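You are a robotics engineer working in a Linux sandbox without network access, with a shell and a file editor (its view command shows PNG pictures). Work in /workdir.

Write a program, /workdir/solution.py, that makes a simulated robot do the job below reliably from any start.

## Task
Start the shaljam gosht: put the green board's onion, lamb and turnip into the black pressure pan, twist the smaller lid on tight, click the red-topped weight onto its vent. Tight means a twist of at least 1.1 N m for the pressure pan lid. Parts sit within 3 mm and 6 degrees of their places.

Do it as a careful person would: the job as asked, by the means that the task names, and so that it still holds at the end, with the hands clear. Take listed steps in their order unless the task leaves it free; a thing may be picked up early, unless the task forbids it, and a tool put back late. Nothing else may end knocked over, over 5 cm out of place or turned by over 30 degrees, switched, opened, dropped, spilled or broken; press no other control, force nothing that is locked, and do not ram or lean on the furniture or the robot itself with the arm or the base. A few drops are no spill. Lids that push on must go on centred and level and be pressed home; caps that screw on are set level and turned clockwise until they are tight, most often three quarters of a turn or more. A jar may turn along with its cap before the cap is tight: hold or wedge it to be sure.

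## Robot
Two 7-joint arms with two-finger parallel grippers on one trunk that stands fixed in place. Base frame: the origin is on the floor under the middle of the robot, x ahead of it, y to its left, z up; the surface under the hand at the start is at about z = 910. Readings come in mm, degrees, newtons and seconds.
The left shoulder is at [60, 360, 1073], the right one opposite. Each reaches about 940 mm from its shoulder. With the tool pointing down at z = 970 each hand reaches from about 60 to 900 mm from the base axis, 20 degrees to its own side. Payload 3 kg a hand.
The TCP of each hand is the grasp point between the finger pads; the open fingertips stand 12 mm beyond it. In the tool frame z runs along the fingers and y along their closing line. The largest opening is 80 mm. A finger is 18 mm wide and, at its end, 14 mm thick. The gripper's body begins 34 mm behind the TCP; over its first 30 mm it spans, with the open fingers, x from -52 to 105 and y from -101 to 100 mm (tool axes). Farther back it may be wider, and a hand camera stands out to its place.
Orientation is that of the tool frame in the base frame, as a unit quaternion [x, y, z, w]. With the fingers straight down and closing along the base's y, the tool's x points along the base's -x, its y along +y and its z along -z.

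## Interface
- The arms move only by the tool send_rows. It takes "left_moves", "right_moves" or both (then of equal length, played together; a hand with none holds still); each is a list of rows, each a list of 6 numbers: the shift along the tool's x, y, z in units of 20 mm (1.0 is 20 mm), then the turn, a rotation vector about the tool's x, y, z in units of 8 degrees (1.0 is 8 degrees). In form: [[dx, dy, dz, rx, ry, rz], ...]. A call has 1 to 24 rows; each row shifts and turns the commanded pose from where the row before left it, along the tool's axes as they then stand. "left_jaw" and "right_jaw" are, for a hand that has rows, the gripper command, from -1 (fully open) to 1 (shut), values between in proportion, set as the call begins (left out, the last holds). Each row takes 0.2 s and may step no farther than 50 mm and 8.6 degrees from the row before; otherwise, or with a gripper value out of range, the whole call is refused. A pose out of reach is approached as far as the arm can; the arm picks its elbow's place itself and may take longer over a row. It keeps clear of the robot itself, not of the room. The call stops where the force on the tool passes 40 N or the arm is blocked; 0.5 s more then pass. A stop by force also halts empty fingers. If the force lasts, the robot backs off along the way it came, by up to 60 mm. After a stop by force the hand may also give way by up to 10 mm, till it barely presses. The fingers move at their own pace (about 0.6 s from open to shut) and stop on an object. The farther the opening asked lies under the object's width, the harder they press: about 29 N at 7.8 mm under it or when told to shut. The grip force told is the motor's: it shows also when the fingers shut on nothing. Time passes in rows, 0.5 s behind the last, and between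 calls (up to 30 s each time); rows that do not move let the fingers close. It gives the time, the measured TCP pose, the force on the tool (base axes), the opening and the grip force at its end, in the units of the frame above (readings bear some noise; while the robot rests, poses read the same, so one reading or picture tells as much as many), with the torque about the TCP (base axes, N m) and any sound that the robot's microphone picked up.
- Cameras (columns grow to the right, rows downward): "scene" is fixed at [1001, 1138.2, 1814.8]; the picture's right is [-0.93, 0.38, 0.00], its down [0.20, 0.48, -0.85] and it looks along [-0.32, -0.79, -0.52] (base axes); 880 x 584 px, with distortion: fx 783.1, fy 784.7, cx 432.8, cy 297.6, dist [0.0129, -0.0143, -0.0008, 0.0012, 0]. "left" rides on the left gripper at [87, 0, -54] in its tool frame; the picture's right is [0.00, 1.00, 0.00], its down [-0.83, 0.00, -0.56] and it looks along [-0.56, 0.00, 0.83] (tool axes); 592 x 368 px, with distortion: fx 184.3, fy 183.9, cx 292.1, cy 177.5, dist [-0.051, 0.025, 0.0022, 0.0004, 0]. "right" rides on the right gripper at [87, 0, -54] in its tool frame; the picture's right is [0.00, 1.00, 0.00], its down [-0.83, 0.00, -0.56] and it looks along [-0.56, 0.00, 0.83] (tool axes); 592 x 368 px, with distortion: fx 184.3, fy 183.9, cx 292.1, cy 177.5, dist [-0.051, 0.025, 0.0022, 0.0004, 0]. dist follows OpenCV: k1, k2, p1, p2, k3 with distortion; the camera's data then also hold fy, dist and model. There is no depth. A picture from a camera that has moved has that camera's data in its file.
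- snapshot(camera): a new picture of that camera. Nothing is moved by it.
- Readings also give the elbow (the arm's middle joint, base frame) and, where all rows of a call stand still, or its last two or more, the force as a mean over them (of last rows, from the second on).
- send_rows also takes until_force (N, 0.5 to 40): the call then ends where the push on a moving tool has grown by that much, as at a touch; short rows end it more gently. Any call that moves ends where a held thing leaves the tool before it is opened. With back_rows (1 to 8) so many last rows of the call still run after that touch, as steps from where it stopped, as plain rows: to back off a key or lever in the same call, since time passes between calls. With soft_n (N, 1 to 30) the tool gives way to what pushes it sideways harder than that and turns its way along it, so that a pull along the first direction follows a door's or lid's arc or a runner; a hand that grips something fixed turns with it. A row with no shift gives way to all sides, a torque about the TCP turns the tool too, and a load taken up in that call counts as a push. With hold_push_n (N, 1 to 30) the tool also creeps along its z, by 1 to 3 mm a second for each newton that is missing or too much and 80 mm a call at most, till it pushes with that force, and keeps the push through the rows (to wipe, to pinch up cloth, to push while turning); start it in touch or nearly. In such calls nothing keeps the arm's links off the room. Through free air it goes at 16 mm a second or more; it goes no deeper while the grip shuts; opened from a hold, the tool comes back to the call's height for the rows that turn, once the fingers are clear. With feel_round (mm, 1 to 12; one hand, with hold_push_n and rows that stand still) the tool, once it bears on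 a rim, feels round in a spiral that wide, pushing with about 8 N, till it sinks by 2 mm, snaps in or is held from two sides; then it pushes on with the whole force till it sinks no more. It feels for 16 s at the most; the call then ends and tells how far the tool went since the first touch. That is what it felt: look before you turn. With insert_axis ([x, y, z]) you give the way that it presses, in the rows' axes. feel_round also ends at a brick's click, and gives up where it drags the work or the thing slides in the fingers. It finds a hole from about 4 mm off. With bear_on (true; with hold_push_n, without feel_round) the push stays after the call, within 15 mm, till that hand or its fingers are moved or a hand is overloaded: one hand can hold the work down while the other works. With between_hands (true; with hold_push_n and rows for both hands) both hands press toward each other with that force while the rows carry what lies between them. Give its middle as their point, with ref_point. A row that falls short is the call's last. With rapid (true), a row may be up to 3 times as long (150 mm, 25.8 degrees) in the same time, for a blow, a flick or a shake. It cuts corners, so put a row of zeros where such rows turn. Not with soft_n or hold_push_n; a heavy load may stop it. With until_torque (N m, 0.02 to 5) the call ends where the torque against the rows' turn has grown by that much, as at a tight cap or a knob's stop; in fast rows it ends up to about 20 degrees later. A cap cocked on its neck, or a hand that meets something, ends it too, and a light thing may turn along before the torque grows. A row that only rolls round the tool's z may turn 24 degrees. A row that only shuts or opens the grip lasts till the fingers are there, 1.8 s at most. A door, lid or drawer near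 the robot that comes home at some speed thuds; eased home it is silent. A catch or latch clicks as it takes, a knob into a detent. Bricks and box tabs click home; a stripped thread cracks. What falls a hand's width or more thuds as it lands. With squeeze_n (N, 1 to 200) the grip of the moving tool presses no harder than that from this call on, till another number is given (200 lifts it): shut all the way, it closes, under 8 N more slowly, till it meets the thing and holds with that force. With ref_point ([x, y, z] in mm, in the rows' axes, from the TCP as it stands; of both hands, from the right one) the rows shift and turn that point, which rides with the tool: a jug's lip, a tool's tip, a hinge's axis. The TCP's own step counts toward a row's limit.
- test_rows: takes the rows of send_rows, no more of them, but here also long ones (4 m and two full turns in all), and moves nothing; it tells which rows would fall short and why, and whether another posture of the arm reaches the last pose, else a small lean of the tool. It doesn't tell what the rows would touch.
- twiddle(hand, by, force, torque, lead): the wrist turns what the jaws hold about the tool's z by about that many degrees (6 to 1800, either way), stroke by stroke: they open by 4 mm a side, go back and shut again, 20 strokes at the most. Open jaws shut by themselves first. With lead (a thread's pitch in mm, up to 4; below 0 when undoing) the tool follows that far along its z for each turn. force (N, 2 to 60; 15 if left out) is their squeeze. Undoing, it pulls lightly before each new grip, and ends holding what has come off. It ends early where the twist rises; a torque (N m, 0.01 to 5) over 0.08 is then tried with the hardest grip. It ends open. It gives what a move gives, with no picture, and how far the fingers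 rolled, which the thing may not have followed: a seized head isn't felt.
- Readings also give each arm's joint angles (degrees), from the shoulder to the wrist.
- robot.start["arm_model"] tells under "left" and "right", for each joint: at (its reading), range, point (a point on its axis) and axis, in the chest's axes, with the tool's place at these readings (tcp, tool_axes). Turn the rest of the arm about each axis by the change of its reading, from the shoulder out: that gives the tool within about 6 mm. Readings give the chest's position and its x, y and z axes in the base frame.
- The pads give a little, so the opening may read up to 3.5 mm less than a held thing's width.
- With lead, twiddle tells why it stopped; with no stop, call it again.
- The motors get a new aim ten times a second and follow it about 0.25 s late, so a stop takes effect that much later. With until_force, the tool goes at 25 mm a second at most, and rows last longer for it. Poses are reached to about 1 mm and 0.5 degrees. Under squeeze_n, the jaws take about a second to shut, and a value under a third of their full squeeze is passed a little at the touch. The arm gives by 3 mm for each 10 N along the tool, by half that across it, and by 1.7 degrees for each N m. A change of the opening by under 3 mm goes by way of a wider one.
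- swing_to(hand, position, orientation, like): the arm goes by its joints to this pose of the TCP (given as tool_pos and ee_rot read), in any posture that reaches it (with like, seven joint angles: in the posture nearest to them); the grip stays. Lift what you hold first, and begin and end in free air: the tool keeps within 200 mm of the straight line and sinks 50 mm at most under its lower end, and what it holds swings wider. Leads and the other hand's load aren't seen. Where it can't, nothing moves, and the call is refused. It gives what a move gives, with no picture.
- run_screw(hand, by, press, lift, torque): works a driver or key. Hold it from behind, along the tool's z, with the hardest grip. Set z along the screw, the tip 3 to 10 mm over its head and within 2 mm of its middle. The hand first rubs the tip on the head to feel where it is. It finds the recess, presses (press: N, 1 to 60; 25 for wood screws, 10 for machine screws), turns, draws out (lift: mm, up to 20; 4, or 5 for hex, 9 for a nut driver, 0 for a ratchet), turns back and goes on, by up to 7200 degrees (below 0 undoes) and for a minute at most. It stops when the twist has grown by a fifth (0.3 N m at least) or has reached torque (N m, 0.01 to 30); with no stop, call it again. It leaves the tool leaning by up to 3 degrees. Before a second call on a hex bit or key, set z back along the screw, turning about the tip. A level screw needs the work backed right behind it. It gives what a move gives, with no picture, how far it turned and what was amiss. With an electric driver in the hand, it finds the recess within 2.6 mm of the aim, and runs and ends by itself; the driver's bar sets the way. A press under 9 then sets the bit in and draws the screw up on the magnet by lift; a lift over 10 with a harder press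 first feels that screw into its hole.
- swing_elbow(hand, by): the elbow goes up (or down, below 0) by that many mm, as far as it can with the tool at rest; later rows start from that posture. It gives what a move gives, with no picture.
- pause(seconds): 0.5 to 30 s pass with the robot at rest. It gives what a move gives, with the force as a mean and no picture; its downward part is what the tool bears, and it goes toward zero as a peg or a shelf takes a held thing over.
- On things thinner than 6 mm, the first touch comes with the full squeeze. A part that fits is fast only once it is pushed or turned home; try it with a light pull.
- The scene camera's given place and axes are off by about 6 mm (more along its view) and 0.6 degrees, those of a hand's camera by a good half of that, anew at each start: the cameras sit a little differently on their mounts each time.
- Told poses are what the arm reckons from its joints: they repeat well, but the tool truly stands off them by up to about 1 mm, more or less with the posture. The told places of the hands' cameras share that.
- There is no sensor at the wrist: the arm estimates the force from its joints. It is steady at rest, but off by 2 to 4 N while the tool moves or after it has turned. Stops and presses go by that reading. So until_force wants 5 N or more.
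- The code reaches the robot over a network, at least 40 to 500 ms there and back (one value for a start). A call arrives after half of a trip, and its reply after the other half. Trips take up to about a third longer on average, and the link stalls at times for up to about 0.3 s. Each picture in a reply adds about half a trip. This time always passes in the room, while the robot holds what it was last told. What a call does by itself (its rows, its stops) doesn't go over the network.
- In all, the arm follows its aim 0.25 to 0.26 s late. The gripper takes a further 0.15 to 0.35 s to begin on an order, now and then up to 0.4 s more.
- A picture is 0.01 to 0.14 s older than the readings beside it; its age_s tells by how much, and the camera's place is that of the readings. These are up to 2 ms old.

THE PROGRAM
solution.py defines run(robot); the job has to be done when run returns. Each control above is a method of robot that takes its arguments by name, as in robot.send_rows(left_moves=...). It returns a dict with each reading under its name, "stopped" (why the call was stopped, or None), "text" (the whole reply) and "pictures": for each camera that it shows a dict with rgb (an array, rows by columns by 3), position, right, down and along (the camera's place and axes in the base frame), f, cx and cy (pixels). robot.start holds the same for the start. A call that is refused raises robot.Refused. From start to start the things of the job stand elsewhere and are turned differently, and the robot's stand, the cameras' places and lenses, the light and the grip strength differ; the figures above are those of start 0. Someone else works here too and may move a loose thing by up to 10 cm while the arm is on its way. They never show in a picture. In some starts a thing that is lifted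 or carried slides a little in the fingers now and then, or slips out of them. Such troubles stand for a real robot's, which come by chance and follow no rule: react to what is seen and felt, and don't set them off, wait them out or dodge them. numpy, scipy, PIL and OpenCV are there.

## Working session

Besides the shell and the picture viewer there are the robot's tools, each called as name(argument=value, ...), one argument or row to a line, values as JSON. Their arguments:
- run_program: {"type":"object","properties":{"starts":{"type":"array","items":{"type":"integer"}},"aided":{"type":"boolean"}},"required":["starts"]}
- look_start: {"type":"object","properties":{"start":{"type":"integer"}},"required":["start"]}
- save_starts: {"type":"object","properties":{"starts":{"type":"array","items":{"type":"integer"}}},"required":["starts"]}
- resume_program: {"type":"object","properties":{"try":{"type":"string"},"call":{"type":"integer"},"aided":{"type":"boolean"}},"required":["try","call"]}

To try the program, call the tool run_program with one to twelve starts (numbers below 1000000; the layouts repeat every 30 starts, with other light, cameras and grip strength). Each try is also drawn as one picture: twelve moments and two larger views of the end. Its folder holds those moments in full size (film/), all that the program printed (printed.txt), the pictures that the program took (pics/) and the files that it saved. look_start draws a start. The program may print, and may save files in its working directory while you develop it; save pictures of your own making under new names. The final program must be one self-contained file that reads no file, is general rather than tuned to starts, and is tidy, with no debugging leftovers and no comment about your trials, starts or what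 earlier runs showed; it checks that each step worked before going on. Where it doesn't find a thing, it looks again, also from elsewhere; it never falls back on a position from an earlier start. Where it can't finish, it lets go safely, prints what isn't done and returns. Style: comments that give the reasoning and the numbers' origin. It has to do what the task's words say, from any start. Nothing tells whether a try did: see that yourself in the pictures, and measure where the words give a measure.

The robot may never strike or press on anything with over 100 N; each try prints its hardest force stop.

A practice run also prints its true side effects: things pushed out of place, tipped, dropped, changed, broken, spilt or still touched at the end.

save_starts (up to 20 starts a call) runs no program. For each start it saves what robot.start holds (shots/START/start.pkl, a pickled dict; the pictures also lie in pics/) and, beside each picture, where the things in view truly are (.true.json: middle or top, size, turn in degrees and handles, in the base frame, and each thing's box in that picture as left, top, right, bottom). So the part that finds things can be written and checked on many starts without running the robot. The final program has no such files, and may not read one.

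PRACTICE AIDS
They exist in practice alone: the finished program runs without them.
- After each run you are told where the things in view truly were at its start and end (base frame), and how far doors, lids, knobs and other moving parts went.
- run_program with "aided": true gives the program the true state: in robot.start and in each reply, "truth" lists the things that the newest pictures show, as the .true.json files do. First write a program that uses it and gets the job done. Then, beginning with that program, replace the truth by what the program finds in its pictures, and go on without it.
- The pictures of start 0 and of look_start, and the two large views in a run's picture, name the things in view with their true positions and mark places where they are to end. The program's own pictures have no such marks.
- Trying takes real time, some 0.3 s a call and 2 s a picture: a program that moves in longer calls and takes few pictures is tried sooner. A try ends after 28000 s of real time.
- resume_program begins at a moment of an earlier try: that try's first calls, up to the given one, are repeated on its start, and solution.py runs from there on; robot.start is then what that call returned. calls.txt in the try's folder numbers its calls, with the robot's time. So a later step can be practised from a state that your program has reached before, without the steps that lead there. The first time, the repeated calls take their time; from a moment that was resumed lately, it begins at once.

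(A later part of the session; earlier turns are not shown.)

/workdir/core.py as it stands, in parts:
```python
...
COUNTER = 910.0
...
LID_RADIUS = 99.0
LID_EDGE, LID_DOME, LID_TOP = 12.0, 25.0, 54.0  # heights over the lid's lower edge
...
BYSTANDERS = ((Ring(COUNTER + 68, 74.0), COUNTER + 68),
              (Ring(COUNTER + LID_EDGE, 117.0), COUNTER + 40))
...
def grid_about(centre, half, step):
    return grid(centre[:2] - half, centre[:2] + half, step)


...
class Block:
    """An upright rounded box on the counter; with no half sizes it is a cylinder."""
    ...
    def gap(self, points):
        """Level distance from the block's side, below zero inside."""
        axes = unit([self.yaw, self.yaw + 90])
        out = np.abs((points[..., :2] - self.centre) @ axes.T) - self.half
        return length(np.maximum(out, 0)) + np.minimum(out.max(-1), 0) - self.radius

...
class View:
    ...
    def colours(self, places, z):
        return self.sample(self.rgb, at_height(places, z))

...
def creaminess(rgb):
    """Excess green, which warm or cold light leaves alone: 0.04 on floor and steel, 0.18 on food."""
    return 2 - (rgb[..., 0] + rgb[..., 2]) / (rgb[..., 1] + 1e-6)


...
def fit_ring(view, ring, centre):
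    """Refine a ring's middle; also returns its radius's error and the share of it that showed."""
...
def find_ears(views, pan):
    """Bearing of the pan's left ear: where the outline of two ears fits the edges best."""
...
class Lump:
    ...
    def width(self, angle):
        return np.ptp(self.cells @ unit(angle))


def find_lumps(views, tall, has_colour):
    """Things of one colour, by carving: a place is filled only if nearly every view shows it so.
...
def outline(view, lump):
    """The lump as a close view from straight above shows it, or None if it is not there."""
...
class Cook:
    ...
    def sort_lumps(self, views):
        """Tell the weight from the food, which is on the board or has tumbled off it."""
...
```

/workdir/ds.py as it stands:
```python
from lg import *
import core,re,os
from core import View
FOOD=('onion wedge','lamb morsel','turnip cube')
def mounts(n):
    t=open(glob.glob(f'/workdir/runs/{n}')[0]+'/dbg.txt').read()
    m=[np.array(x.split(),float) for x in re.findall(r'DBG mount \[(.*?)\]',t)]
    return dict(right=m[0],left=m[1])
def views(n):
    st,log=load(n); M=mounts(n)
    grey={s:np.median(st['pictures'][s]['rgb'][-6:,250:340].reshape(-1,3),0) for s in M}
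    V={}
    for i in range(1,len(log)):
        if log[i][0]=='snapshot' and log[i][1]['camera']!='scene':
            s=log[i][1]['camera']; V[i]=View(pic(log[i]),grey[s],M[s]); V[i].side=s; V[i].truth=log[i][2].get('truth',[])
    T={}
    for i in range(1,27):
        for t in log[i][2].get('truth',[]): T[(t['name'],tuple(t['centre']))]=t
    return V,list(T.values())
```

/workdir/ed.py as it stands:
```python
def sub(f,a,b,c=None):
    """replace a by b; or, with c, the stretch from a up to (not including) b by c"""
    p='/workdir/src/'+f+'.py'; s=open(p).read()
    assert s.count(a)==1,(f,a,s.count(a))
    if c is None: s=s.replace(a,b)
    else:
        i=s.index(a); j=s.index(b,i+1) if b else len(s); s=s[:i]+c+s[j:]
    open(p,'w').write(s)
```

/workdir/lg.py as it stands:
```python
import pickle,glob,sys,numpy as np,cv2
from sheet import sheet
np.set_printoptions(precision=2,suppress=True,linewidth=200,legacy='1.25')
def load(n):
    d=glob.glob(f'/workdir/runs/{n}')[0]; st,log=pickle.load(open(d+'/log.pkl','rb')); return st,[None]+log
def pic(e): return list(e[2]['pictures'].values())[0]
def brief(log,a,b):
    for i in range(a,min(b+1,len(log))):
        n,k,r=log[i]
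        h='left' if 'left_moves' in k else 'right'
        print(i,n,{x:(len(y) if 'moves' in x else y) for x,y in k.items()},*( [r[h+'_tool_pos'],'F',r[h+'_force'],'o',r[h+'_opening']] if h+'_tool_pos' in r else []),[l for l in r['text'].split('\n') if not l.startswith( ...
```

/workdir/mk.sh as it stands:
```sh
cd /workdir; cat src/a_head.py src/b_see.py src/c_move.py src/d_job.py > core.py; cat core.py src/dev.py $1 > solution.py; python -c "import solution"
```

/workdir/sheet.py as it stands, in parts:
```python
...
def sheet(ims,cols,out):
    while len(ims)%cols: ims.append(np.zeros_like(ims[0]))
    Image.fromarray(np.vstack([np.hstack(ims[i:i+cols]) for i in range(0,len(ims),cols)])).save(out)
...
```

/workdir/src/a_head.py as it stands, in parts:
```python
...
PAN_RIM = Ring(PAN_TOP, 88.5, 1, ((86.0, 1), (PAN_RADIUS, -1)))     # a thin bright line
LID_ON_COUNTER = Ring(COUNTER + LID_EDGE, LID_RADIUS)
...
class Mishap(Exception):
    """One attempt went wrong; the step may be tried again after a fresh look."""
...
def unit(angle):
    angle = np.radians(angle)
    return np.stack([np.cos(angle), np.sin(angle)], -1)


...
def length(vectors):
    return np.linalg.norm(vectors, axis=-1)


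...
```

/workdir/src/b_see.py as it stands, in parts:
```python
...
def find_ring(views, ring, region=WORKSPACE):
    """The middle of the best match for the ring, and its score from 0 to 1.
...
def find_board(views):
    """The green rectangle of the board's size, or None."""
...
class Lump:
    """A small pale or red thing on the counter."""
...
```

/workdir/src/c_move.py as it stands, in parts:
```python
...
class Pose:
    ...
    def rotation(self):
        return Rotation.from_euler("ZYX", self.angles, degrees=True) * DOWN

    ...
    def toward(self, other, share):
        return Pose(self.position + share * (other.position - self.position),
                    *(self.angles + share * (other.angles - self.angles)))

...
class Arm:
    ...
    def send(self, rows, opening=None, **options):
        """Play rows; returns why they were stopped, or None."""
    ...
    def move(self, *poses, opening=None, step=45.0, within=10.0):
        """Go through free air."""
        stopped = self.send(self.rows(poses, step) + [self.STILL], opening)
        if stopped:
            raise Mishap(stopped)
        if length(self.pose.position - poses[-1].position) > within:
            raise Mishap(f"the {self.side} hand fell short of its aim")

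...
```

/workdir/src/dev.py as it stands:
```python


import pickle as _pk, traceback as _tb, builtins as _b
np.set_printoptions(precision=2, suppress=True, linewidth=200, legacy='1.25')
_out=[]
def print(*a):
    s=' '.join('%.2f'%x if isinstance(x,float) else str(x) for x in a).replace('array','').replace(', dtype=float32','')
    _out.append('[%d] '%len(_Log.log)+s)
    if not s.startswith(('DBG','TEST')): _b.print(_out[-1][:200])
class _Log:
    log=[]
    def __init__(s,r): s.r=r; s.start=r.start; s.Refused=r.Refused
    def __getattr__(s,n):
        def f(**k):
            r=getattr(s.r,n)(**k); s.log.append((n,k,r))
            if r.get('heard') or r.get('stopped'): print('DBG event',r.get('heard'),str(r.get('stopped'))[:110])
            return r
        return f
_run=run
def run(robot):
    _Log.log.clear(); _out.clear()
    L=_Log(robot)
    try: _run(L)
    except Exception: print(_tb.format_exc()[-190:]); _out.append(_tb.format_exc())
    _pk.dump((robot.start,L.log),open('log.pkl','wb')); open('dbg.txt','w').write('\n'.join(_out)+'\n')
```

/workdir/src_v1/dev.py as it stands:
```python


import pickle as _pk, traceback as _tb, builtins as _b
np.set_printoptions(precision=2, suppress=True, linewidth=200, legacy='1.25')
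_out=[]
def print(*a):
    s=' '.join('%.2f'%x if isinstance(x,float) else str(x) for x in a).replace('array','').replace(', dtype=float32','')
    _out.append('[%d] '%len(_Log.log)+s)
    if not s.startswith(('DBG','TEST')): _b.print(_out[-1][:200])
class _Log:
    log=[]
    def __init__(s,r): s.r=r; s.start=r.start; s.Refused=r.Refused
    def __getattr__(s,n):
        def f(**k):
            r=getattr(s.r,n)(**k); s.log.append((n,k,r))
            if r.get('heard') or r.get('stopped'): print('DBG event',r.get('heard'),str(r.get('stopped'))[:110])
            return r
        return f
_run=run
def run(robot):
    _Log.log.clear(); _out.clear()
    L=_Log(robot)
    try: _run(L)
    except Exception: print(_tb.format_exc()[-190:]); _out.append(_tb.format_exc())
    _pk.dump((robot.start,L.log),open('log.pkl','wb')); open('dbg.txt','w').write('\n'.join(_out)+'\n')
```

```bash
                 if self.board.gap(lump.centre) < 150 or length(lump.centre - self.pan) < 320]
        print("DBG lumps", [(lump.centre.round(), lump.area, lump.rgb.round(2)) for lump in lumps if lump.area > 150])
        self.weight = self.choose_weight(lumps)
        # A piece of 24 to 27 mm covers 570 mm2 or more, and two that touch make one lump.
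        self.pieces = [lump for lump in lumps if lump is not self.weight and 400 < lump.area < 3000
                       and (lump.red or creaminess(lump.rgb) > 0.1) and self.missed(lump) < 2]

    def choose_weight(self, lumps):
        """The weight's cap is smaller than lamb and a purer red.

        Its area times green over red is about 170; that of lamb is 250 and more.
        """
        def bulk(lump):
            return lump.area * lump.rgb[1] / lump.rgb[0]

        caps = [lump for lump in lumps if lump.red and lump.area > 150 and bulk(lump) < 280
                and self.board.gap(lump.centre) > 0]
        return min(caps, key=bulk, default=None)

    def missed(self, lump):
        return sum(length(lump.centre - place) < 8 for place in self.misses)

    def find_pan(self, arm):
        for view, self.pan in arm.views_over(PAN_RIM, self.pan, arm.yaw):
            self.ear = find_ears([view], self.pan)
            return
        raise Mishap("the pan was not found")

    def find_lid(self, ring, place):
        """A view of the level lid from above, its middle and its vent's bearing; or None."""
        for view, centre in self.right.views_over(ring, place, 90):
            vent = find_vent_bearing(view, centre, ring.z - LID_EDGE)
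            print("DBG vent", vent)
            if vent is not None:
                return view, centre, vent
        return None

    # ------------------------------------------------------------ taking things

    def take(self, arm, name, grasps, squeeze, shows_in):
        """Close the jaws on a thing with the best grasp in reach, after a last look at it."""
        if not grasps:
            raise Mishap(f"there is no room to grasp {name}")
        # Where a grasp has been tried before, other closing lines come first.
        tried = [old.yaw for old in self.tried
                 if length(old.position[:2] - grasps[0][0].position[:2]) < 8]
        grasps.sort(key=lambda new: sum(abs(wrap(new[0].yaw - yaw, 180)) < 25 for yaw in tried))
        for grasp, opening in grasps[:2] + grasps[2:60:3]:
            if arm.reaches(grasp.at(arm.clear), grasp):
                break
        else:
            raise Mishap(f"{name} is out of reach")
        self.tried.append(grasp)
        arm.travel(grasp.raised(48), opening=opening)
        arm.settle(grasp.raised(48))
        if len(tried) < 2 and not shows_in(arm.snapshot()):
            raise Mishap(f"{name} no longer shows where it was")
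        if arm.touch(grasp, 12):
            # A fingertip that only meets the board's edge can grip as well from 2 mm higher.
            if arm.pose.z > max(grasp.z, BOARD_TOP + 15) + 3:
                raise Mishap(f"a finger met something on its way down to {name}")
            arm.move(arm.pose.raised(2))
        arm.grip(squeeze)
        print("DBG took", name, grasp, arm.pose.position - grasp.position, opening, arm.opening)
        arm.origin = arm.pose
        arm.check_load(name)
        return arm.pose

    def come_over(self, arm, ring, plan, find_again):
        """Carry a load over the pose that plan() gives; follow the pan if it has been moved."""
        goal = plan()
        arm.travel(goal.at(arm.clear), step=30)
        if not ring_is_at(arm.snapshot(), ring, self.pan):
            find_again()
            goal = plan()
            arm.travel(goal.at(arm.clear), step=30)
        return goal

    # ------------------------------------------------------------ the food

    def fill_pan(self):
        """Move pieces until a fresh survey finds none left outside the pan."""
        for _ in range(6):
            self.survey()
            if not self.pieces and self.delivered < max(self.wanted, 1):
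                self.survey()
            if not self.pieces:
                break
            self.wanted = self.wanted or len(self.pieces)
            pale = [piece.whiteness for piece in self.pieces if not piece.red]
            if self.onion_limit is None and pale:
                self.onion_limit = (min(pale) + max(pale)) / 2  # onion is yellower than turnip
            self.pieces.sort(key=lambda p: 1 if p.red else 2 * (p.whiteness > self.onion_limit))
            while self.pieces:
                self.pick_piece(self.pieces.pop(0))
                self.drop_piece()
        else:
            raise Failed("pieces keep turning up outside the pan")
        if not self.delivered:
            raise Failed("no food was found")
        if self.delivered < self.wanted:
            print(f"Only {self.delivered} of {self.wanted} pieces were let go in the pan. "
                  "The rest is not on the counter: it fell into the pan or out of sight.")

    def pick_piece(self, lump):
        arm = self.left
        view = arm.look(lump.centre, COUNTER + 210 + 40 * self.missed(lump), arm.yaw / 2, 15)
        piece = outline(view, lump)
        if piece is None or piece.area < 480:
            self.misses.append(lump.centre)
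            raise Mishap("a piece is not where it was seen")
        print("DBG piece", piece.centre, piece.area, lump.area)
        low = [other.block for other in self.pieces + [self.weight] if other] + [self.board]
        heights = [BOARD_TOP + 3]
        if self.board.gap(piece.centre) > -3:
            heights.insert(0, COUNTER + 4)
        grasps = plan_grasps(arm, piece.centre, piece.width, heights, low, self.tall())
        grasp = self.take(arm, "the piece", grasps, GENTLE, piece.shows_in)

        # Leave the counter's edge before rising far, and go to the pan over the board.
        lifted = grasp.at(BOARD_TOP + 50)
        inward = self.board.centre - piece.centre
        onward = grasp.at(arm.clear).shifted(at_height(inward * min(1, 70 / length(inward)), 0))
        if min(lifted.toward(onward, share).clearance(HAND, self.tall())
               for share in np.linspace(0, 1, 8)) < 10:
            lifted = grasp.at(arm.clear)
        arm.move(lifted, onward, step=25)

    def drop_piece(self):
        """Let the piece go low in the pan, each at a place of its own so that no heap grows."""
        arm, number = self.left, self.delivered % 12
        slot = 48 * unit(40 * number) if number < 9 else 14 * unit(120 * number)
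        goal = self.come_over(arm, PAN_RIM, lambda: plan_drop(arm, self.pan, self.pan + slot),
                              lambda: self.find_pan(arm))
        arm.check_load("the piece")
        arm.move(goal.raised(30))
        if arm.touch(goal, 8):
            arm.move(arm.pose.raised(4))
        arm.release()
        self.delivered += 1

    # ------------------------------------------------------------ the lid

    def close_pan(self):
        arm = self.right
        found = self.find_lid(LID_ON_COUNTER, self.lid)
        if found is None:
            self.lay_lid_flat()
            raise Mishap("the lid did not lie flat on the counter")
        _, self.lid, vent = found
        with self.pan_held():
            self.find_pan(arm)  # the grip may have drawn it aside
            # The lid goes on with its bar square to the ears, at the end of the wrist's range
            # from which the whole clockwise twist is one stroke.
            seat = Pose(at_height(self.pan, LID_SEAT + LID_GRIP), self.ear + 90)
            grasp = Pose(at_height(self.lid, COUNTER + LID_GRIP), (vent + 100) % 180 - 10)
            self.take(arm, "the lid", [(grasp, 50)], FIRM,
                      lambda view: ring_is_at(view, LID_ON_COUNTER, self.lid))
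            self.seat_lid(seat)
            self.twist_lid()
            arm.release(35)
            arm.move(arm.pose.at(arm.clear), step=20)

    def lay_lid_flat(self):
        """Find a lid that has fallen askew on or by the pan and lay it back on its free spot."""
        arm, ends = self.right, np.array([self.pan, self.lid])
        views = [arm.look(ends.mean(0) + aside, COUNTER + 400, 0)
                 for aside in ((0, -100), (-100, 0), (0, 100))]
        found = find_leaning_lid(views, ends.min(0) - 60, ends.max(0) + 60)
        if found is None:
            self.overview()
            raise Mishap("the lid was not found")
        grasp = Pose(found[:3], *found[3:])
        arm.travel(grasp.backed(90), opening=60)
        arm.touch(grasp.backed(-10), 6)     # the dome tells the depth better than the pictures
        arm.move(arm.pose.backed(2))
        arm.grip(FIRM)
        arm.check_load("the lid")
        arm.origin = Pose(at_height(self.lid, COUNTER + LID_GRIP), grasp.yaw)
        arm.move(arm.pose.at(arm.clear + 40), step=15)
        arm.put_back()

    @contextlib.contextmanager
    def pan_held(self):
        """Hold the left ear, or the pan would turn with the lid.

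        The hand leans 45 degrees outward to leave room for the lid and the right hand.
        """
        arm = self.left

        def grasp():
            ear = self.pan + (EAR_REACH - 10) * unit(self.ear)
            return Pose(at_height(ear, EAR_TOP - 4), self.ear - 180, -45)

        arm.travel(grasp().backed(95), opening=80)
        self.find_pan(self.right)
        arm.settle(grasp().backed(95))
        try:
            if arm.touch(grasp(), 12):
                raise Mishap("a finger met something on its way to the pan's ear")
            arm.grip(FIRM)
            if abs(arm.opening - EAR_WIDTH) > 5:
                raise Mishap("the jaws did not close on the pan's ear")
            yield
        finally:
            arm.release(80)
            arm.move(arm.pose.backed(70), step=20)

    def seat_lid(self, seat):
        """Set the lid on the pan. One that rests on the rim instead stands 5 to 11 mm too high."""
        arm = self.right
        arm.travel(seat.raised(30), step=25)
        arm.settle(seat.raised(30))
        arm.check_load("the lid")
        arm.touch(seat.raised(-5), 8, step=2)
        print("DBG seat", arm.pose.position - seat.position)
        arm.check_load("the lid")
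        if arm.pose.z > seat.z + 4:
            arm.press(10, feel_round=6)
            print("DBG felt", arm.pose.position - seat.position)
        if abs(arm.pose.z - seat.z) > 4:
            self.lift_lid()
            raise Mishap("the lid did not come to its seat's height")

    def lift_lid(self):
        """Take a lid that sits badly off again; 25 N is well over its weight."""
        if self.right.touch(self.right.pose.raised(30), 25):
            self.right.check_load("the lid")
            self.right.release(35)
            raise Failed("the lid is jammed on the pan")

    def twist_lid(self):
        """Turn the lid clockwise until it resists with clearly more than the twist asked for.

        The arm only estimates the torque, to within about 0.4 N m and best at rest. So the last
        part goes in steps of 4 degrees, to 0.7 N m over the mark or till the bar pries the jaws
        to twice its width. The lugs take up within a quarter turn.
        """
        arm, start, most = self.right, self.right.pose, 0.0
        arm.send([[0, 0, 0, 0, 0, 0.5]] * 14, hold_push_n=8, until_torque=1.0)
        for _ in range(30):
            arm.send([[0, 0, 0, 0, 0, 0.25]] * 2 + [arm.STILL] * 2)
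            most = max(most, arm.reading("torque")[2])
            print("DBG twist", round(start.yaw - arm.pose.yaw), arm.reading("torque")[2], arm.opening, arm.reading("force"))
            if most > TIGHT + 0.7 or arm.opening > 2 * BAR_WIDTH:
                break
        if start.yaw - arm.pose.yaw < 60:
            arm.move(start)
            self.lift_lid()
            raise Mishap("the lid resisted before its lugs could have taken")
        arm.send([[0, 0, 0, 0, 0, -0.25]] * 3)  # let the arms unbend before the jaws open
        arm.origin = None
        if most < TIGHT + 0.3:
            raise Failed(f"the lid took a twist of only {most:.1f} N m")

    # ------------------------------------------------------------ the weight

    def fit_weight(self):
        if self.check_vent():
            return
        arm = self.right
        tall = self.tall() + [Block(self.pan, LID_SEAT + 20, LID_RADIUS)]
        cap = self.find_weight(tall)
        # Fingertips 11 mm over the weight's underside will stay clear of the lid's dome.
        grasps = plan_grasps(arm, cap.centre, lambda angle: WEIGHT_WIDTH, [COUNTER + 11],
                             [self.board], tall)
        grasp = self.take(arm, "the weight", grasps, FIRM, cap.shows_in)
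        seat = self.come_over(arm, LID_ON_PAN, lambda: self.plan_seat(grasp), self.check_vent)
        self.click_weight(seat)
        arm.release(18)
        arm.move(arm.pose.at(arm.clear), step=15)
        if not self.check_vent():
            raise Mishap("the weight does not show on the vent")

    def check_vent(self):
        """Find the closed pan and its vent; tells whether the weight's red cap is on it."""
        found = self.find_lid(LID_ON_PAN, self.pan)
        if found is None:
            raise Mishap("the closed pan was not found")
        view, self.pan, angle = found
        self.vent = self.pan + VENT_OFFSET * unit(angle)
        places = grid_about(self.vent, 25, 1)
        red = places[is_red(view.colours(places, VENT_SEAT + WEIGHT_HEIGHT)[0])]
        print("DBG cap on vent", len(red), len(red) and red.mean(0) - self.vent)
        return len(red) > 200 and length(red.mean(0) - self.vent) < 4

    def find_weight(self, tall):
        """The weight's cap as seen from straight above; if it is gone, search round the pan."""
        arm = self.right
        for search in (False, True):
            if search:
                views = [arm.look(self.pan + 180 * unit(angle), COUNTER + 350, arm.yaw)
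                         for angle in range(150, 360, 40)]
                self.weight = self.choose_weight(find_lumps(views, tall, is_red))
            if self.weight:
                cap = outline(arm.look(self.weight.centre, COUNTER + 255, 0, 15), self.weight)
                if cap:
                    print("DBG cap", cap.centre, cap.area)
                    return cap
        raise Mishap("the weight was not found")

    def plan_seat(self, grasp):
        """The pose that puts the held weight home, turned no more than the bar and reach demand."""
        arm = self.right
        bar = Block(self.pan, LID_SEAT + LID_TOP, half=(BAR_WIDTH / 2, BAR_LENGTH / 2),
                    yaw=bearing(self.vent - self.pan))
        place = at_height(self.vent, VENT_SEAT + grasp.z - COUNTER)
        seats = [Pose(place, yaw, grasp.pitch) for yaw in np.arange(*arm.yaw_range(place), 4.0)]
        return min(seats, key=lambda seat: arm.strain(seat.at(arm.clear)) + abs(seat.yaw - grasp.yaw) / 50
                   + max(10 - seat.clearance(HAND, [bar]), 0))

    def click_weight(self, seat):
        """Slip the weight over the vent's 16 mm pin and press until it snaps."""
        arm = self.right
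        arm.settle(seat.raised(30))
        arm.check_load("the weight")
        self.link.sounds = ""
        arm.touch(seat.raised(-4), 7, step=2)
        print("DBG on vent", arm.pose.position - seat.position, self.link.sounds, seat.yaw)
        arm.check_load("the weight")
        if "snap" not in self.link.sounds and arm.pose.z > seat.z + 6:
            arm.press(10, feel_round=4)     # it stands on the pin's tip
        arm.press(10)
        print("DBG pressed", arm.pose.position - seat.position, self.link.sounds)
        if "snap" not in self.link.sounds and abs(arm.pose.z - seat.z) > 1.5:
            arm.move(arm.pose.at(arm.clear), step=5)
            raise Mishap("the weight did not snap on")

    # ------------------------------------------------------------ trying again

    def clear_hands(self):
        """Put back what is held, let go and stand aside; a hitch in one must not stop the rest."""
        for arm in (self.right, self.left):
            for action in (arm.put_back, arm.release, arm.park):
                with contextlib.suppress(Mishap):
                    action()

    def attempt(self, step, tries):
        for _ in range(tries):
            try:
                return step()
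            except Mishap as mishap:
                print(f"Looking again: {mishap}")
            finally:
                self.clear_hands()
        raise Failed(f"{tries} attempts went wrong")


def run(robot):
    cook = Cook(robot)
    steps = [("putting the food into the pan", cook.fill_pan, 12),
             ("twisting the lid tight", cook.close_pan, 6),
             ("clicking the weight on", cook.fit_weight, 6)]
    for number, (_, step, tries) in enumerate(steps):
        try:
            cook.attempt(step, tries)
        except Failed as failure:
            print(f"Stopped: {failure}. Not done: {', '.join(s[0] for s in steps[number:])}.")
            return
    print("The pan is closed tight and the weight is on its vent.")
E
sh mk.sh && python - <<'E'
from ds import *
from core import *
import io,contextlib,re
for p in sorted(glob.glob('runs/014*')):
    n=os.path.basename(p); V,T=views(n); t=open(p+'/dbg.txt').read()
    out=[]
    for i in re.findall(r'\[(\d+)\] DBG hover',t):
        v=V[int(i)]; L=[x for x in v.truth if x['name']=='pressure pan lid'][0]; c=np.array(L['centre'][:2])
        r=fit_ring(v,LID_ON_COUNTER,c); out.append((r[0]-c,round(r[1],1),round(r[2],2)))
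    print(n,out)
E
```

```text
014_start128 [(array([-2.56,  1.14]), 0.1, 0.59)]
014_start132 [(array([0.53, 0.76]), 0.4, 0.69)]
014_start133 [(array([-2.17,  1.04]), 0.3, 0.71)]
014_start134 [(array([ 2.26, -0.5 ]), 0.1, 0.71)]
014_start135 [(array([-2.04, -2.49]), 0.8, 0.6), (array([ 0.94, -1.29]), 0.5, 0.68)]
014_start136 [(array([-0.32, -0.95]), 0.3, 0.66)]
014_start137 [(array([0.06, 2.44]), 0.2, 0.67)]
014_start138 [(array([-0.38,  0.41]), 0.3, 0.7)]
014_start139 [(array([2.05, 1.06]), 0.4, 0.7)]
014_start140 [(array([0.87, 0.77]), 0.5, 0.73)]
014_start141 [(array([0.29, 2.61]), 0.2, 0.72)]
014_start143 [(array([ 2.56, -0.01]), 0.0, 0.66)]
```

```bash
cd /workdir && python - <<'E'
from ed import sub
sub('c_move','    def rows(','    def send(','''    def rows(self, poses, step, descent=DESCENT, swing=7.5):
        """Rows that lead through the poses, by at most step mm and swing degrees each.

        They are shorter down among the things, and one stands still at each pose so that the
        arm, which follows late, does not cut the corner.
        """
        rows, start, last = [], self.pose, self.pose
        for goal in poses:
            stride = step
            if min(start.z, goal.z) < self.clear - 3:
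                stride = min(step, descent if goal.z < start.z else 2.5 * descent)
            turn = np.abs(goal.angles - start.angles)
            count = 1 + int(max(length(goal.position - start.position) / stride,
                                (length(turn[:2]) + turn[2]) / swing))
            for i in range(1, count + 1):
                pose = start.toward(goal, i / count)
                shift = last.rotation.inv().apply(pose.position - last.position)
                twist = (last.rotation.inv() * pose.rotation).as_rotvec(degrees=True)
                rows.append(np.r_[shift / 20, twist / 8].tolist())
                last = pose
            rows.append(self.STILL)
            start = goal
        return rows

''')
sub('c_move','self.rows(poses, step) + [self.STILL], opening','self.rows(poses, step), opening')
sub('d_job','''            self.board = find_board(views[:1])
''','        raise Mishap("the board, the pan','''            board = find_board(views[:1])
            # Each view is searched by itself: before calibration the two disagree by up to 20 mm.
            (pan, pan_score), (lid, lid_score) = (
                max((find_ring([view], ring) for view in views), key=lambda found: found[1])
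                for ring in (PAN_RIM, LID_ON_COUNTER))
            print("DBG overview", board and board.centre, pan, pan_score, lid, lid_score)
            if board and pan_score > 0.35 and lid_score > 0.5:
                self.board, self.pan, self.lid = board, pan, lid
                return views
''')
sub('d_job','''            # The lid goes on with its bar square to the ears, at the end of the wrist's range
            # from which the whole clockwise twist is one stroke.
''','''            # The lid goes on with its bar square to the ears. From this yaw the whole twist is one
            # stroke, in which the camera keeps to the side away from the left hand.
''')
sub('d_job','for _ in range(30):','for _ in range(24):')
sub('d_job','arm.move(lifted, onward, step=25)','arm.move(lifted, onward)')
E
sh mk.sh; cat t9.py; cat t4.py
```

```text
from ds import *
from core import *
import sys
names=sorted(os.path.basename(p) for a in sys.argv[1:] for p in glob.glob('runs/'+a))
ims=[]
for n in names:
    try: V,T=views(n)
    except IndexError: continue
    W=[v for i,v in V.items() if i<=26]
    pan,ps=find_ring(W,PAN_TOP,PAN_EDGES); ear=find_ears(W,pan); bowl,bs=find_ring(W,BOWL_TOP,[(BOWL_RADIUS,-1)])
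    scr=[Block(pan+s*100*unit(ear),EAR_TOP,32) for s in (1,-1)]+[Block(pan,PAN_TOP,PAN_OUTER),Block(bowl,BOWL_TOP,BOWL_RADIUS+3)]
    L=find_lumps(W,scr,is_pale)+find_lumps(W,scr,is_red)
    for i,v in V.items():
        if i<=26: continue
        l=min(L,key=lambda l:length(l.centre-v.position[:2])); t=min(T,key=lambda t:length(l.centre-t['centre'][:2]))
        o=outline(v,l); P=grid_about(l.centre,40,.8); im=np.clip(v.colours(P,COUNTER+28)[0]*150,0,255).astype(np.uint8).copy()
        if o is not None:
            m=np.zeros(P.shape[:2],np.uint8); ij=np.round((o.cells-P[0,0])/.8).astype(int).clip(0,100); m[ij[:,0],ij[:,1]]=1
            cv2.drawContours(im,cv2.findContours(m,0,1)[0],-1,(0,0,255),1); e=o.centre-t['centre'][:2]
            cv2.putText(im,'%s %.0f %.0f'%(n[-3:],*e),(1,10),0,.35,(0,255,255)); cv2.putText(im,'%d'%o.area,(1,97),0,.35,(0,255,255))
        ims.append(im)
sheet(ims,12,'tmp.png')
from lg import *
import core
class Stop(Exception): pass
class Fake:
    class Refused(Exception): pass
    def __init__(s,n): s.start,s.log=load(n); s.i=0
    def __getattr__(s,n):
        def f(**k):
            if n!='snapshot':
                j=s.i+1
                while s.log[j+1][0]!='snapshot': j+=1
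                return s.log[j][2]
            s.i+=1
            while s.log[s.i][0]!='snapshot': s.i+=1
            return s.log[s.i][2]
        return f
if __name__=='__main__':
    core.Arm.travel=lambda *a,**k:None
    c=core.Cook(Fake(sys.argv[1])); c.survey(); print(len(c.pieces))
```

```bash
cd /workdir && cat > t12.py <<'E'
from ds import *
from core import *
import core, io, contextlib
names=sorted(os.path.basename(p) for a in sys.argv[1:] for p in glob.glob('runs/'+a))
for n in names:
    try: V,T=views(n)
    except IndexError: continue
    W=[v for i,v in V.items() if i<=26]
    c=Cook.__new__(Cook); c.misses=[]
    g=lambda name:[t for t in T if t['name']==name][-1]
    c.board=find_board([v for v in W if v.side=='left']); c.pan=fit_ring(W[2],PAN_RIM,find_ring(W,PAN_RIM)[0])[0]; c.ear=find_ears(W,c.pan); c.lid=find_ring(W,LID_ON_COUNTER)[0]
    c.bystanders=[]; sc=[]
    for ring,top in BYSTANDERS:
        centre,score=find_ring(W,ring); sc.append((tuple((centre-c.board.centre).round()),round(score,2)))
        if score>.42: c.bystanders.append(Block(centre,top,ring.radius+3))
    with contextlib.redirect_stdout(io.StringIO()): c.sort_lumps(W)
    mw=[]
    for i,v in V.items():
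        if i<=26 or v.side!='left' or abs(v.position[2]-1120)>15: continue
        l=min(c.pieces,key=lambda l:length(l.centre-v.position[:2]))
        if length(l.centre-v.position[:2])>15: continue
        o=outline(v,l)
        if o: mw.append((max(o.width(a) for a in range(0,180,10)),o.area))
    mw=np.array(mw)
    print(n,len(c.pieces),sc,'bulk',round(c.weight.area*c.weight.rgb[1]/c.weight.rgb[0]),round(min(l.area*l.rgb[1]/l.rgb[0] for l in c.pieces if l.red)),'minarea',min(l.area for l in c.pieces),mw.min(0).round(),mw.max(0).round())
E
python t12.py '013*' '014*'
```

```text
013_start120 11 [((209.0, 86.0), 0.83), ((286.0, -331.0), 0.62)] bulk 174 318 minarea 644.0 [ 30. 625.] [ 38. 893.]
013_start121 11 [((205.0, 91.0), 0.85), ((285.0, -327.0), 0.65)] bulk 146 256 minarea 544.0 [ 28. 544.] [ 40. 938.]
013_start122 11 [((197.0, 86.0), 0.82), ((272.0, -332.0), 0.66)] bulk 115 263 minarea 540.0 [ 32. 674.] [ 40. 908.]
013_start123 11 [((209.0, 85.0), 0.85), ((286.0, -332.0), 0.64)] bulk 149 327 minarea 640.0 [ 32. 726.] [ 38. 865.]
013_start124 11 [((206.0, 84.0), 0.85), ((284.0, -330.0), 0.6)] bulk 145 276 minarea 556.0 [ 33. 709.] [  43. 1055.]
013_start125 11 [((208.0, 85.0), 0.78), ((288.0, -335.0), 0.61)] bulk 93 289 minarea 592.0 [ 32. 634.] [ 39. 972.]
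013_start126 11 [((210.0, 84.0), 0.86), ((290.0, -333.0), 0.59)] bulk 153 305 minarea 636.0 [ 32. 596.] [ 40. 938.]
013_start127 11 [((209.0, 86.0), 0.86), ((286.0, -331.0), 0.56)] bulk 121 292 minarea 604.0 [ 33. 676.] [ 40. 921.]
013_start129 11 [((202.0, 75.0), 0.85), ((279.0, -343.0), 0.55)] bulk 136 331 minarea 656.0 [ 32. 623.] [ 37. 819.]
013_start130 11 [((205.0, 86.0), 0.81), ((282.0, -334.0), 0.6)] bulk 121 282 minarea 596.0 [ 34. 749.] [ 39. 940.]
013_start131 11 [((209.0, 85.0), 0.83), ((286.0, -332.0), 0.55)] bulk 119 338 minarea 664.0 [ 32. 708.] [ 41. 974.]
014_start128 11 [((208.0, 85.0), 0.85), ((288.0, -332.0), 0.66)] bulk 104 351 minarea 672.0 [ 29. 608.] [ 37. 839.]
014_start132 11 [((210.0, 84.0), 0.85), ((288.0, -333.0), 0.55)] bulk 156 295 minarea 612.0 [ 28. 537.] [ 40. 900.]
014_start133 11 [((205.0, 67.0), 0.83), ((280.0, -348.0), 0.64)] bulk 126 300 minarea 616.0 [ 28. 530.] [ 38. 898.]
014_start134 11 [((204.0, 68.0), 0.86), ((284.0, -347.0), 0.57)] bulk 112 309 minarea 632.0 [ 28. 559.] [ 40. 955.]
014_start135 11 [((208.0, 87.0), 0.87), ((288.0, -330.0), 0.66)] bulk 78 292 minarea 604.0 [ 29. 568.] [ 40. 942.]
014_start136 11 [((210.0, 86.0), 0.85), ((290.0, -336.0), 0.55)] bulk 145 312 minarea 452.0 [ 28. 536.] [ 39. 873.]
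014_start137 11 [((209.0, 85.0), 0.85), ((286.0, -330.0), 0.59)] bulk 94 314 minarea 636.0 [ 27. 530.] [ 38. 925.]
014_start138 11 [((203.0, 75.0), 0.86), ((280.0, -343.0), 0.63)] bulk 84 307 minarea 620.0 [ 27. 533.] [  51. 1071.]
014_start139 11 [((209.0, 87.0), 0.85), ((287.0, -331.0), 0.66)] bulk 112 355 minarea 684.0 [ 29. 582.] [ 39. 934.]
014_start140 11 [((195.0, 82.0), 0.79), ((273.0, -336.0), 0.59)] bulk 166 339 minarea 680.0 [ 29. 588.] [ 37. 892.]
014_start141 11 [((210.0, 85.0), 0.86), ((288.0, -332.0), 0.63)] bulk 91 303 minarea 632.0 [ 28. 548.] [ 38. 908.]
014_start143 11 [((210.0, 84.0), 0.82), ((288.0, -334.0), 0.57)] bulk 119 332 minarea 672.0 [ 30. 597.] [ 38. 918.]
```

```bash
cd /workdir && cat > t13.py <<'E'
from ds import *
from core import *
import core, io, contextlib
names=sorted(os.path.basename(p) for a in sys.argv[1:] for p in glob.glob('runs/'+a))
for n in names:
    try: V,T=views(n)
    except IndexError: continue
    W=[v for i,v in V.items() if i<=26]
    g=lambda name:np.array([t for t in T if name in t['name']][-1]['centre'][:2])
    L=[v for v in W if v.side=='left']
    b=[find_board(x) for x in (L,L[:1],L[1:],W)]
    c=Cook.__new__(Cook); c.pan=g('black pressure pan'); c.ear=find_ears(W,c.pan); c.lid=g('pressure pan lid'); c.board=b[1]
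    c.bystanders=[Block(find_ring(W,r)[0],top,r.radius+3) for r,top in BYSTANDERS]
    tall = c.tall() + [Block(c.lid, COUNTER + LID_DOME, LID_RADIUS + 8)]
    lumps = [lump for colour in (is_pale, is_red) for lump in find_lumps(W, tall, colour) if c.board.gap(lump.centre) < 150 or length(lump.centre - c.pan) < 320]
    o=[]
    for l in lumps:
        t=min(T,key=lambda t:length(l.centre-t['centre'][:2])); d=length(l.centre-t['centre'][:2])
        if (d>12 and l.area>120) or (t['name'] in FOOD and l.area<560): o.append((t['name'][:5],round(d),tuple((l.centre-c.board.centre).round()),l.area,round(float(creaminess(l.rgb)),2),l.red))
    print(n[-3:],[x and tuple((x.centre-g('board')).round()) for x in b],o)
E
python t13.py '013*' '014*'
```

```text
120 [(1.0, 1.0), (2.0, 1.0), (1.0, 1.0), (1.0, -0.0)] []
121 [(0.0, 0.0), (-0.0, 0.0), (0.0, 0.0), (0.0, -0.0)] [('turni', 60, (-35.0, 153.0), 144.0, 0.14, False), ('lamb ', 4, (-69.0, 68.0), 544.0, -1.03, True)]
122 [(1.0, -1.0), (1.0, -1.0), (1.0, -1.0), (1.0, -1.0)] [('lamb ', 3, (-30.0, 109.0), 540.0, -0.96, True)]
123 [(1.0, 0.0), (1.0, -0.0), (1.0, 0.0), (1.0, 0.0)] []
124 [(1.0, -2.0), (2.0, -1.0), (1.0, -2.0), (1.0, -3.0)] [('turni', 34, (-34.0, 145.0), 80.0, 0.13, False), ('lamb ', 2, (-3.0, -99.0), 556.0, -0.95, True)]
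125 [(-1.0, -0.0), (-1.0, -2.0), (-1.0, -0.0), (-1.0, -0.0)] []
126 [(0.0, 1.0), (1.0, 2.0), (0.0, 1.0), (1.0, 0.0)] []
127 [(-1.0, -1.0), (1.0, -2.0), (-1.0, -1.0), (-1.0, -1.0)] []
129 [(-0.0, 0.0), (-0.0, -1.0), (-0.0, 0.0), (-0.0, -0.0)] []
130 [(-1.0, -2.0), (-0.0, -3.0), (-1.0, -2.0), (-1.0, -2.0)] []
131 [(1.0, 0.0), (1.0, 0.0), (1.0, -0.0), (1.0, -0.0)] []
128 [(-1.0, 0.0), (-1.0, -1.0), (-1.0, -1.0), (-1.0, -0.0)] [('turni', 110, (228.0, -136.0), 152.0, 0.18, False)]
132 [(-0.0, 1.0), (1.0, -0.0), (0.0, 1.0), (-0.0, -0.0)] []
133 [(-1.0, -1.0), (-1.0, -2.0), (-1.0, -1.0), (-1.0, -1.0)] []
134 [(-0.0, -0.0), (0.0, -1.0), (-0.0, -0.0), (-0.0, -1.0)] []
135 [(-1.0, -2.0), (0.0, -1.0), (-1.0, -2.0), (-1.0, -2.0)] []
136 [(0.0, -1.0), (1.0, -1.0), (0.0, -1.0), (0.0, -1.0)] [('onion', 10, (120.0, 116.0), 452.0, 0.13, False), ('onion', 10, (135.0, 128.0), 96.0, 0.15, False)]
137 [(-1.0, -0.0), (-1.0, -1.0), (-1.0, -0.0), (-1.0, 0.0)] []
138 [(-1.0, -1.0), (-1.0, -1.0), (-1.0, -2.0), (-1.0, -2.0)] [('onion', 32, (-76.0, 141.0), 80.0, 0.47, False)]
139 [(1.0, 1.0), (0.0, 2.0), (1.0, 1.0), (0.0, 1.0)] []
140 [(1.0, 0.0), (1.0, 0.0), (1.0, 0.0), (1.0, 0.0)] []
141 [(0.0, 0.0), (0.0, 0.0), (0.0, 0.0), (0.0, 0.0)] []
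143 [(0.0, 1.0), (1.0, 2.0), (0.0, 1.0), (0.0, 1.0)] []
```

```bash
cd /workdir && cat > t9.py <<'E'
from ds import *
from core import *
import core, io, contextlib
names=sorted(os.path.basename(p) for a in sys.argv[1:] for p in glob.glob('runs/'+a))
ims=[]
for n in names:
    V,T=views(n)
    W=[v for i,v in V.items() if i<=26]
    c=Cook.__new__(Cook); c.misses=[]
    c.board=find_board([v for v in W if v.side=='left']); c.pan=fit_ring(W[2],PAN_RIM,find_ring(W,PAN_RIM)[0])[0]; c.ear=find_ears(W,c.pan); c.lid=find_ring(W,LID_ON_COUNTER)[0]
    c.bystanders=[Block(find_ring(W,r)[0],top,r.radius+3) for r,top in BYSTANDERS]
    with contextlib.redirect_stdout(io.StringIO()): c.sort_lumps(W)
    for i,v in V.items():
        if i<=26 or v.side!='left' or abs(v.position[2]-1120)>15: continue
        l=min(c.pieces,key=lambda l:length(l.centre-v.position[:2]))
        if length(l.centre-v.position[:2])>15: continue
        t=min(T,key=lambda t:length(l.centre-t['centre'][:2]))
        o=outline(v,l); P=grid_about(l.centre,40,.8); im=np.clip(v.colours(P,COUNTER+28)[0]*150,0,255).astype(np.uint8).copy()
        if o is not None:
            m=np.zeros(P.shape[:2],np.uint8); ij=np.round((o.cells-P[0,0])/.8).astype(int).clip(0,100); m[ij[:,0],ij[:,1]]=1
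            cv2.drawContours(im,cv2.findContours(m,0,1)[0],-1,(0,0,255),1); e=o.centre-t['centre'][:2]
            d=o.cells-o.centre; w=np.ptp(d@np.linalg.svd(d,full_matrices=False)[2][0])
            cv2.putText(im,'%s %.0f %.0f'%(n[-3:],*e),(1,10),0,.35,(0,255,255)); cv2.putText(im,'%d %d w%d'%(o.area,l.area,w),(1,97),0,.35,(0,255,255))
        ims.append(im)
sheet(ims,11,'tmp.png')
E
python t9.py '014*136' '014*138'
```

```text
(no output)
```

View /workdir/tmp.png

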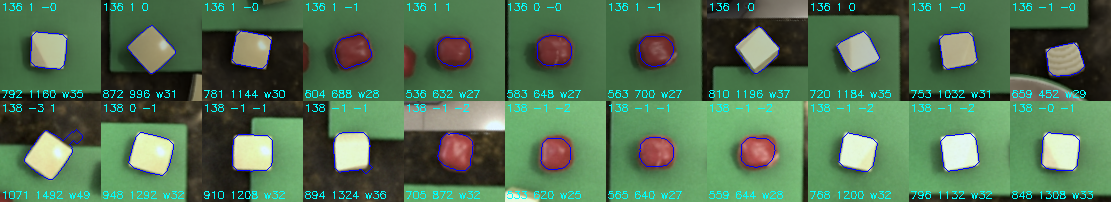

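```bash
cd /workdir && python - <<'E'
from ed import sub
sub('b_see','''        return np.ptp(self.cells @ unit(angle))
''','''        return np.ptp(self.cells @ unit(angle))

    def split(self):
        """Two pieces that touch make one lump, which is longer than a piece's 43 mm diagonal."""
        offsets = self.cells - self.centre
        along = offsets @ np.linalg.svd(offsets, full_matrices=False)[2][0]
        if np.ptp(along) < 50:
            return [self]
        return [Lump(self.cells[half], self.area / 2, self.rgb) for half in (along < 0, along >= 0)]
''')
sub('d_job','''        # A piece of 24 to 27 mm covers 570 mm2 or more, and two that touch make one lump.
        self.pieces = [lump for lump in lumps if lump is not self.weight and 400 < lump.area < 3000''',
'''        # A piece covers 550 mm2 or more, of which half may be lost in shade.
        self.pieces = [lump for lump in lumps if lump is not self.weight and 270 < lump.area < 3000''')
sub('d_job','piece.area < 480','piece.area < 400')
sub('d_job','''        print("DBG piece"''','''        piece, *neighbour = piece.split()
        self.pieces[:0] = neighbour
        print("DBG piece"''')
sub('d_job','is about 170; that','is about 130; that')
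E
sh mk.sh
```

```text
(no output)
```

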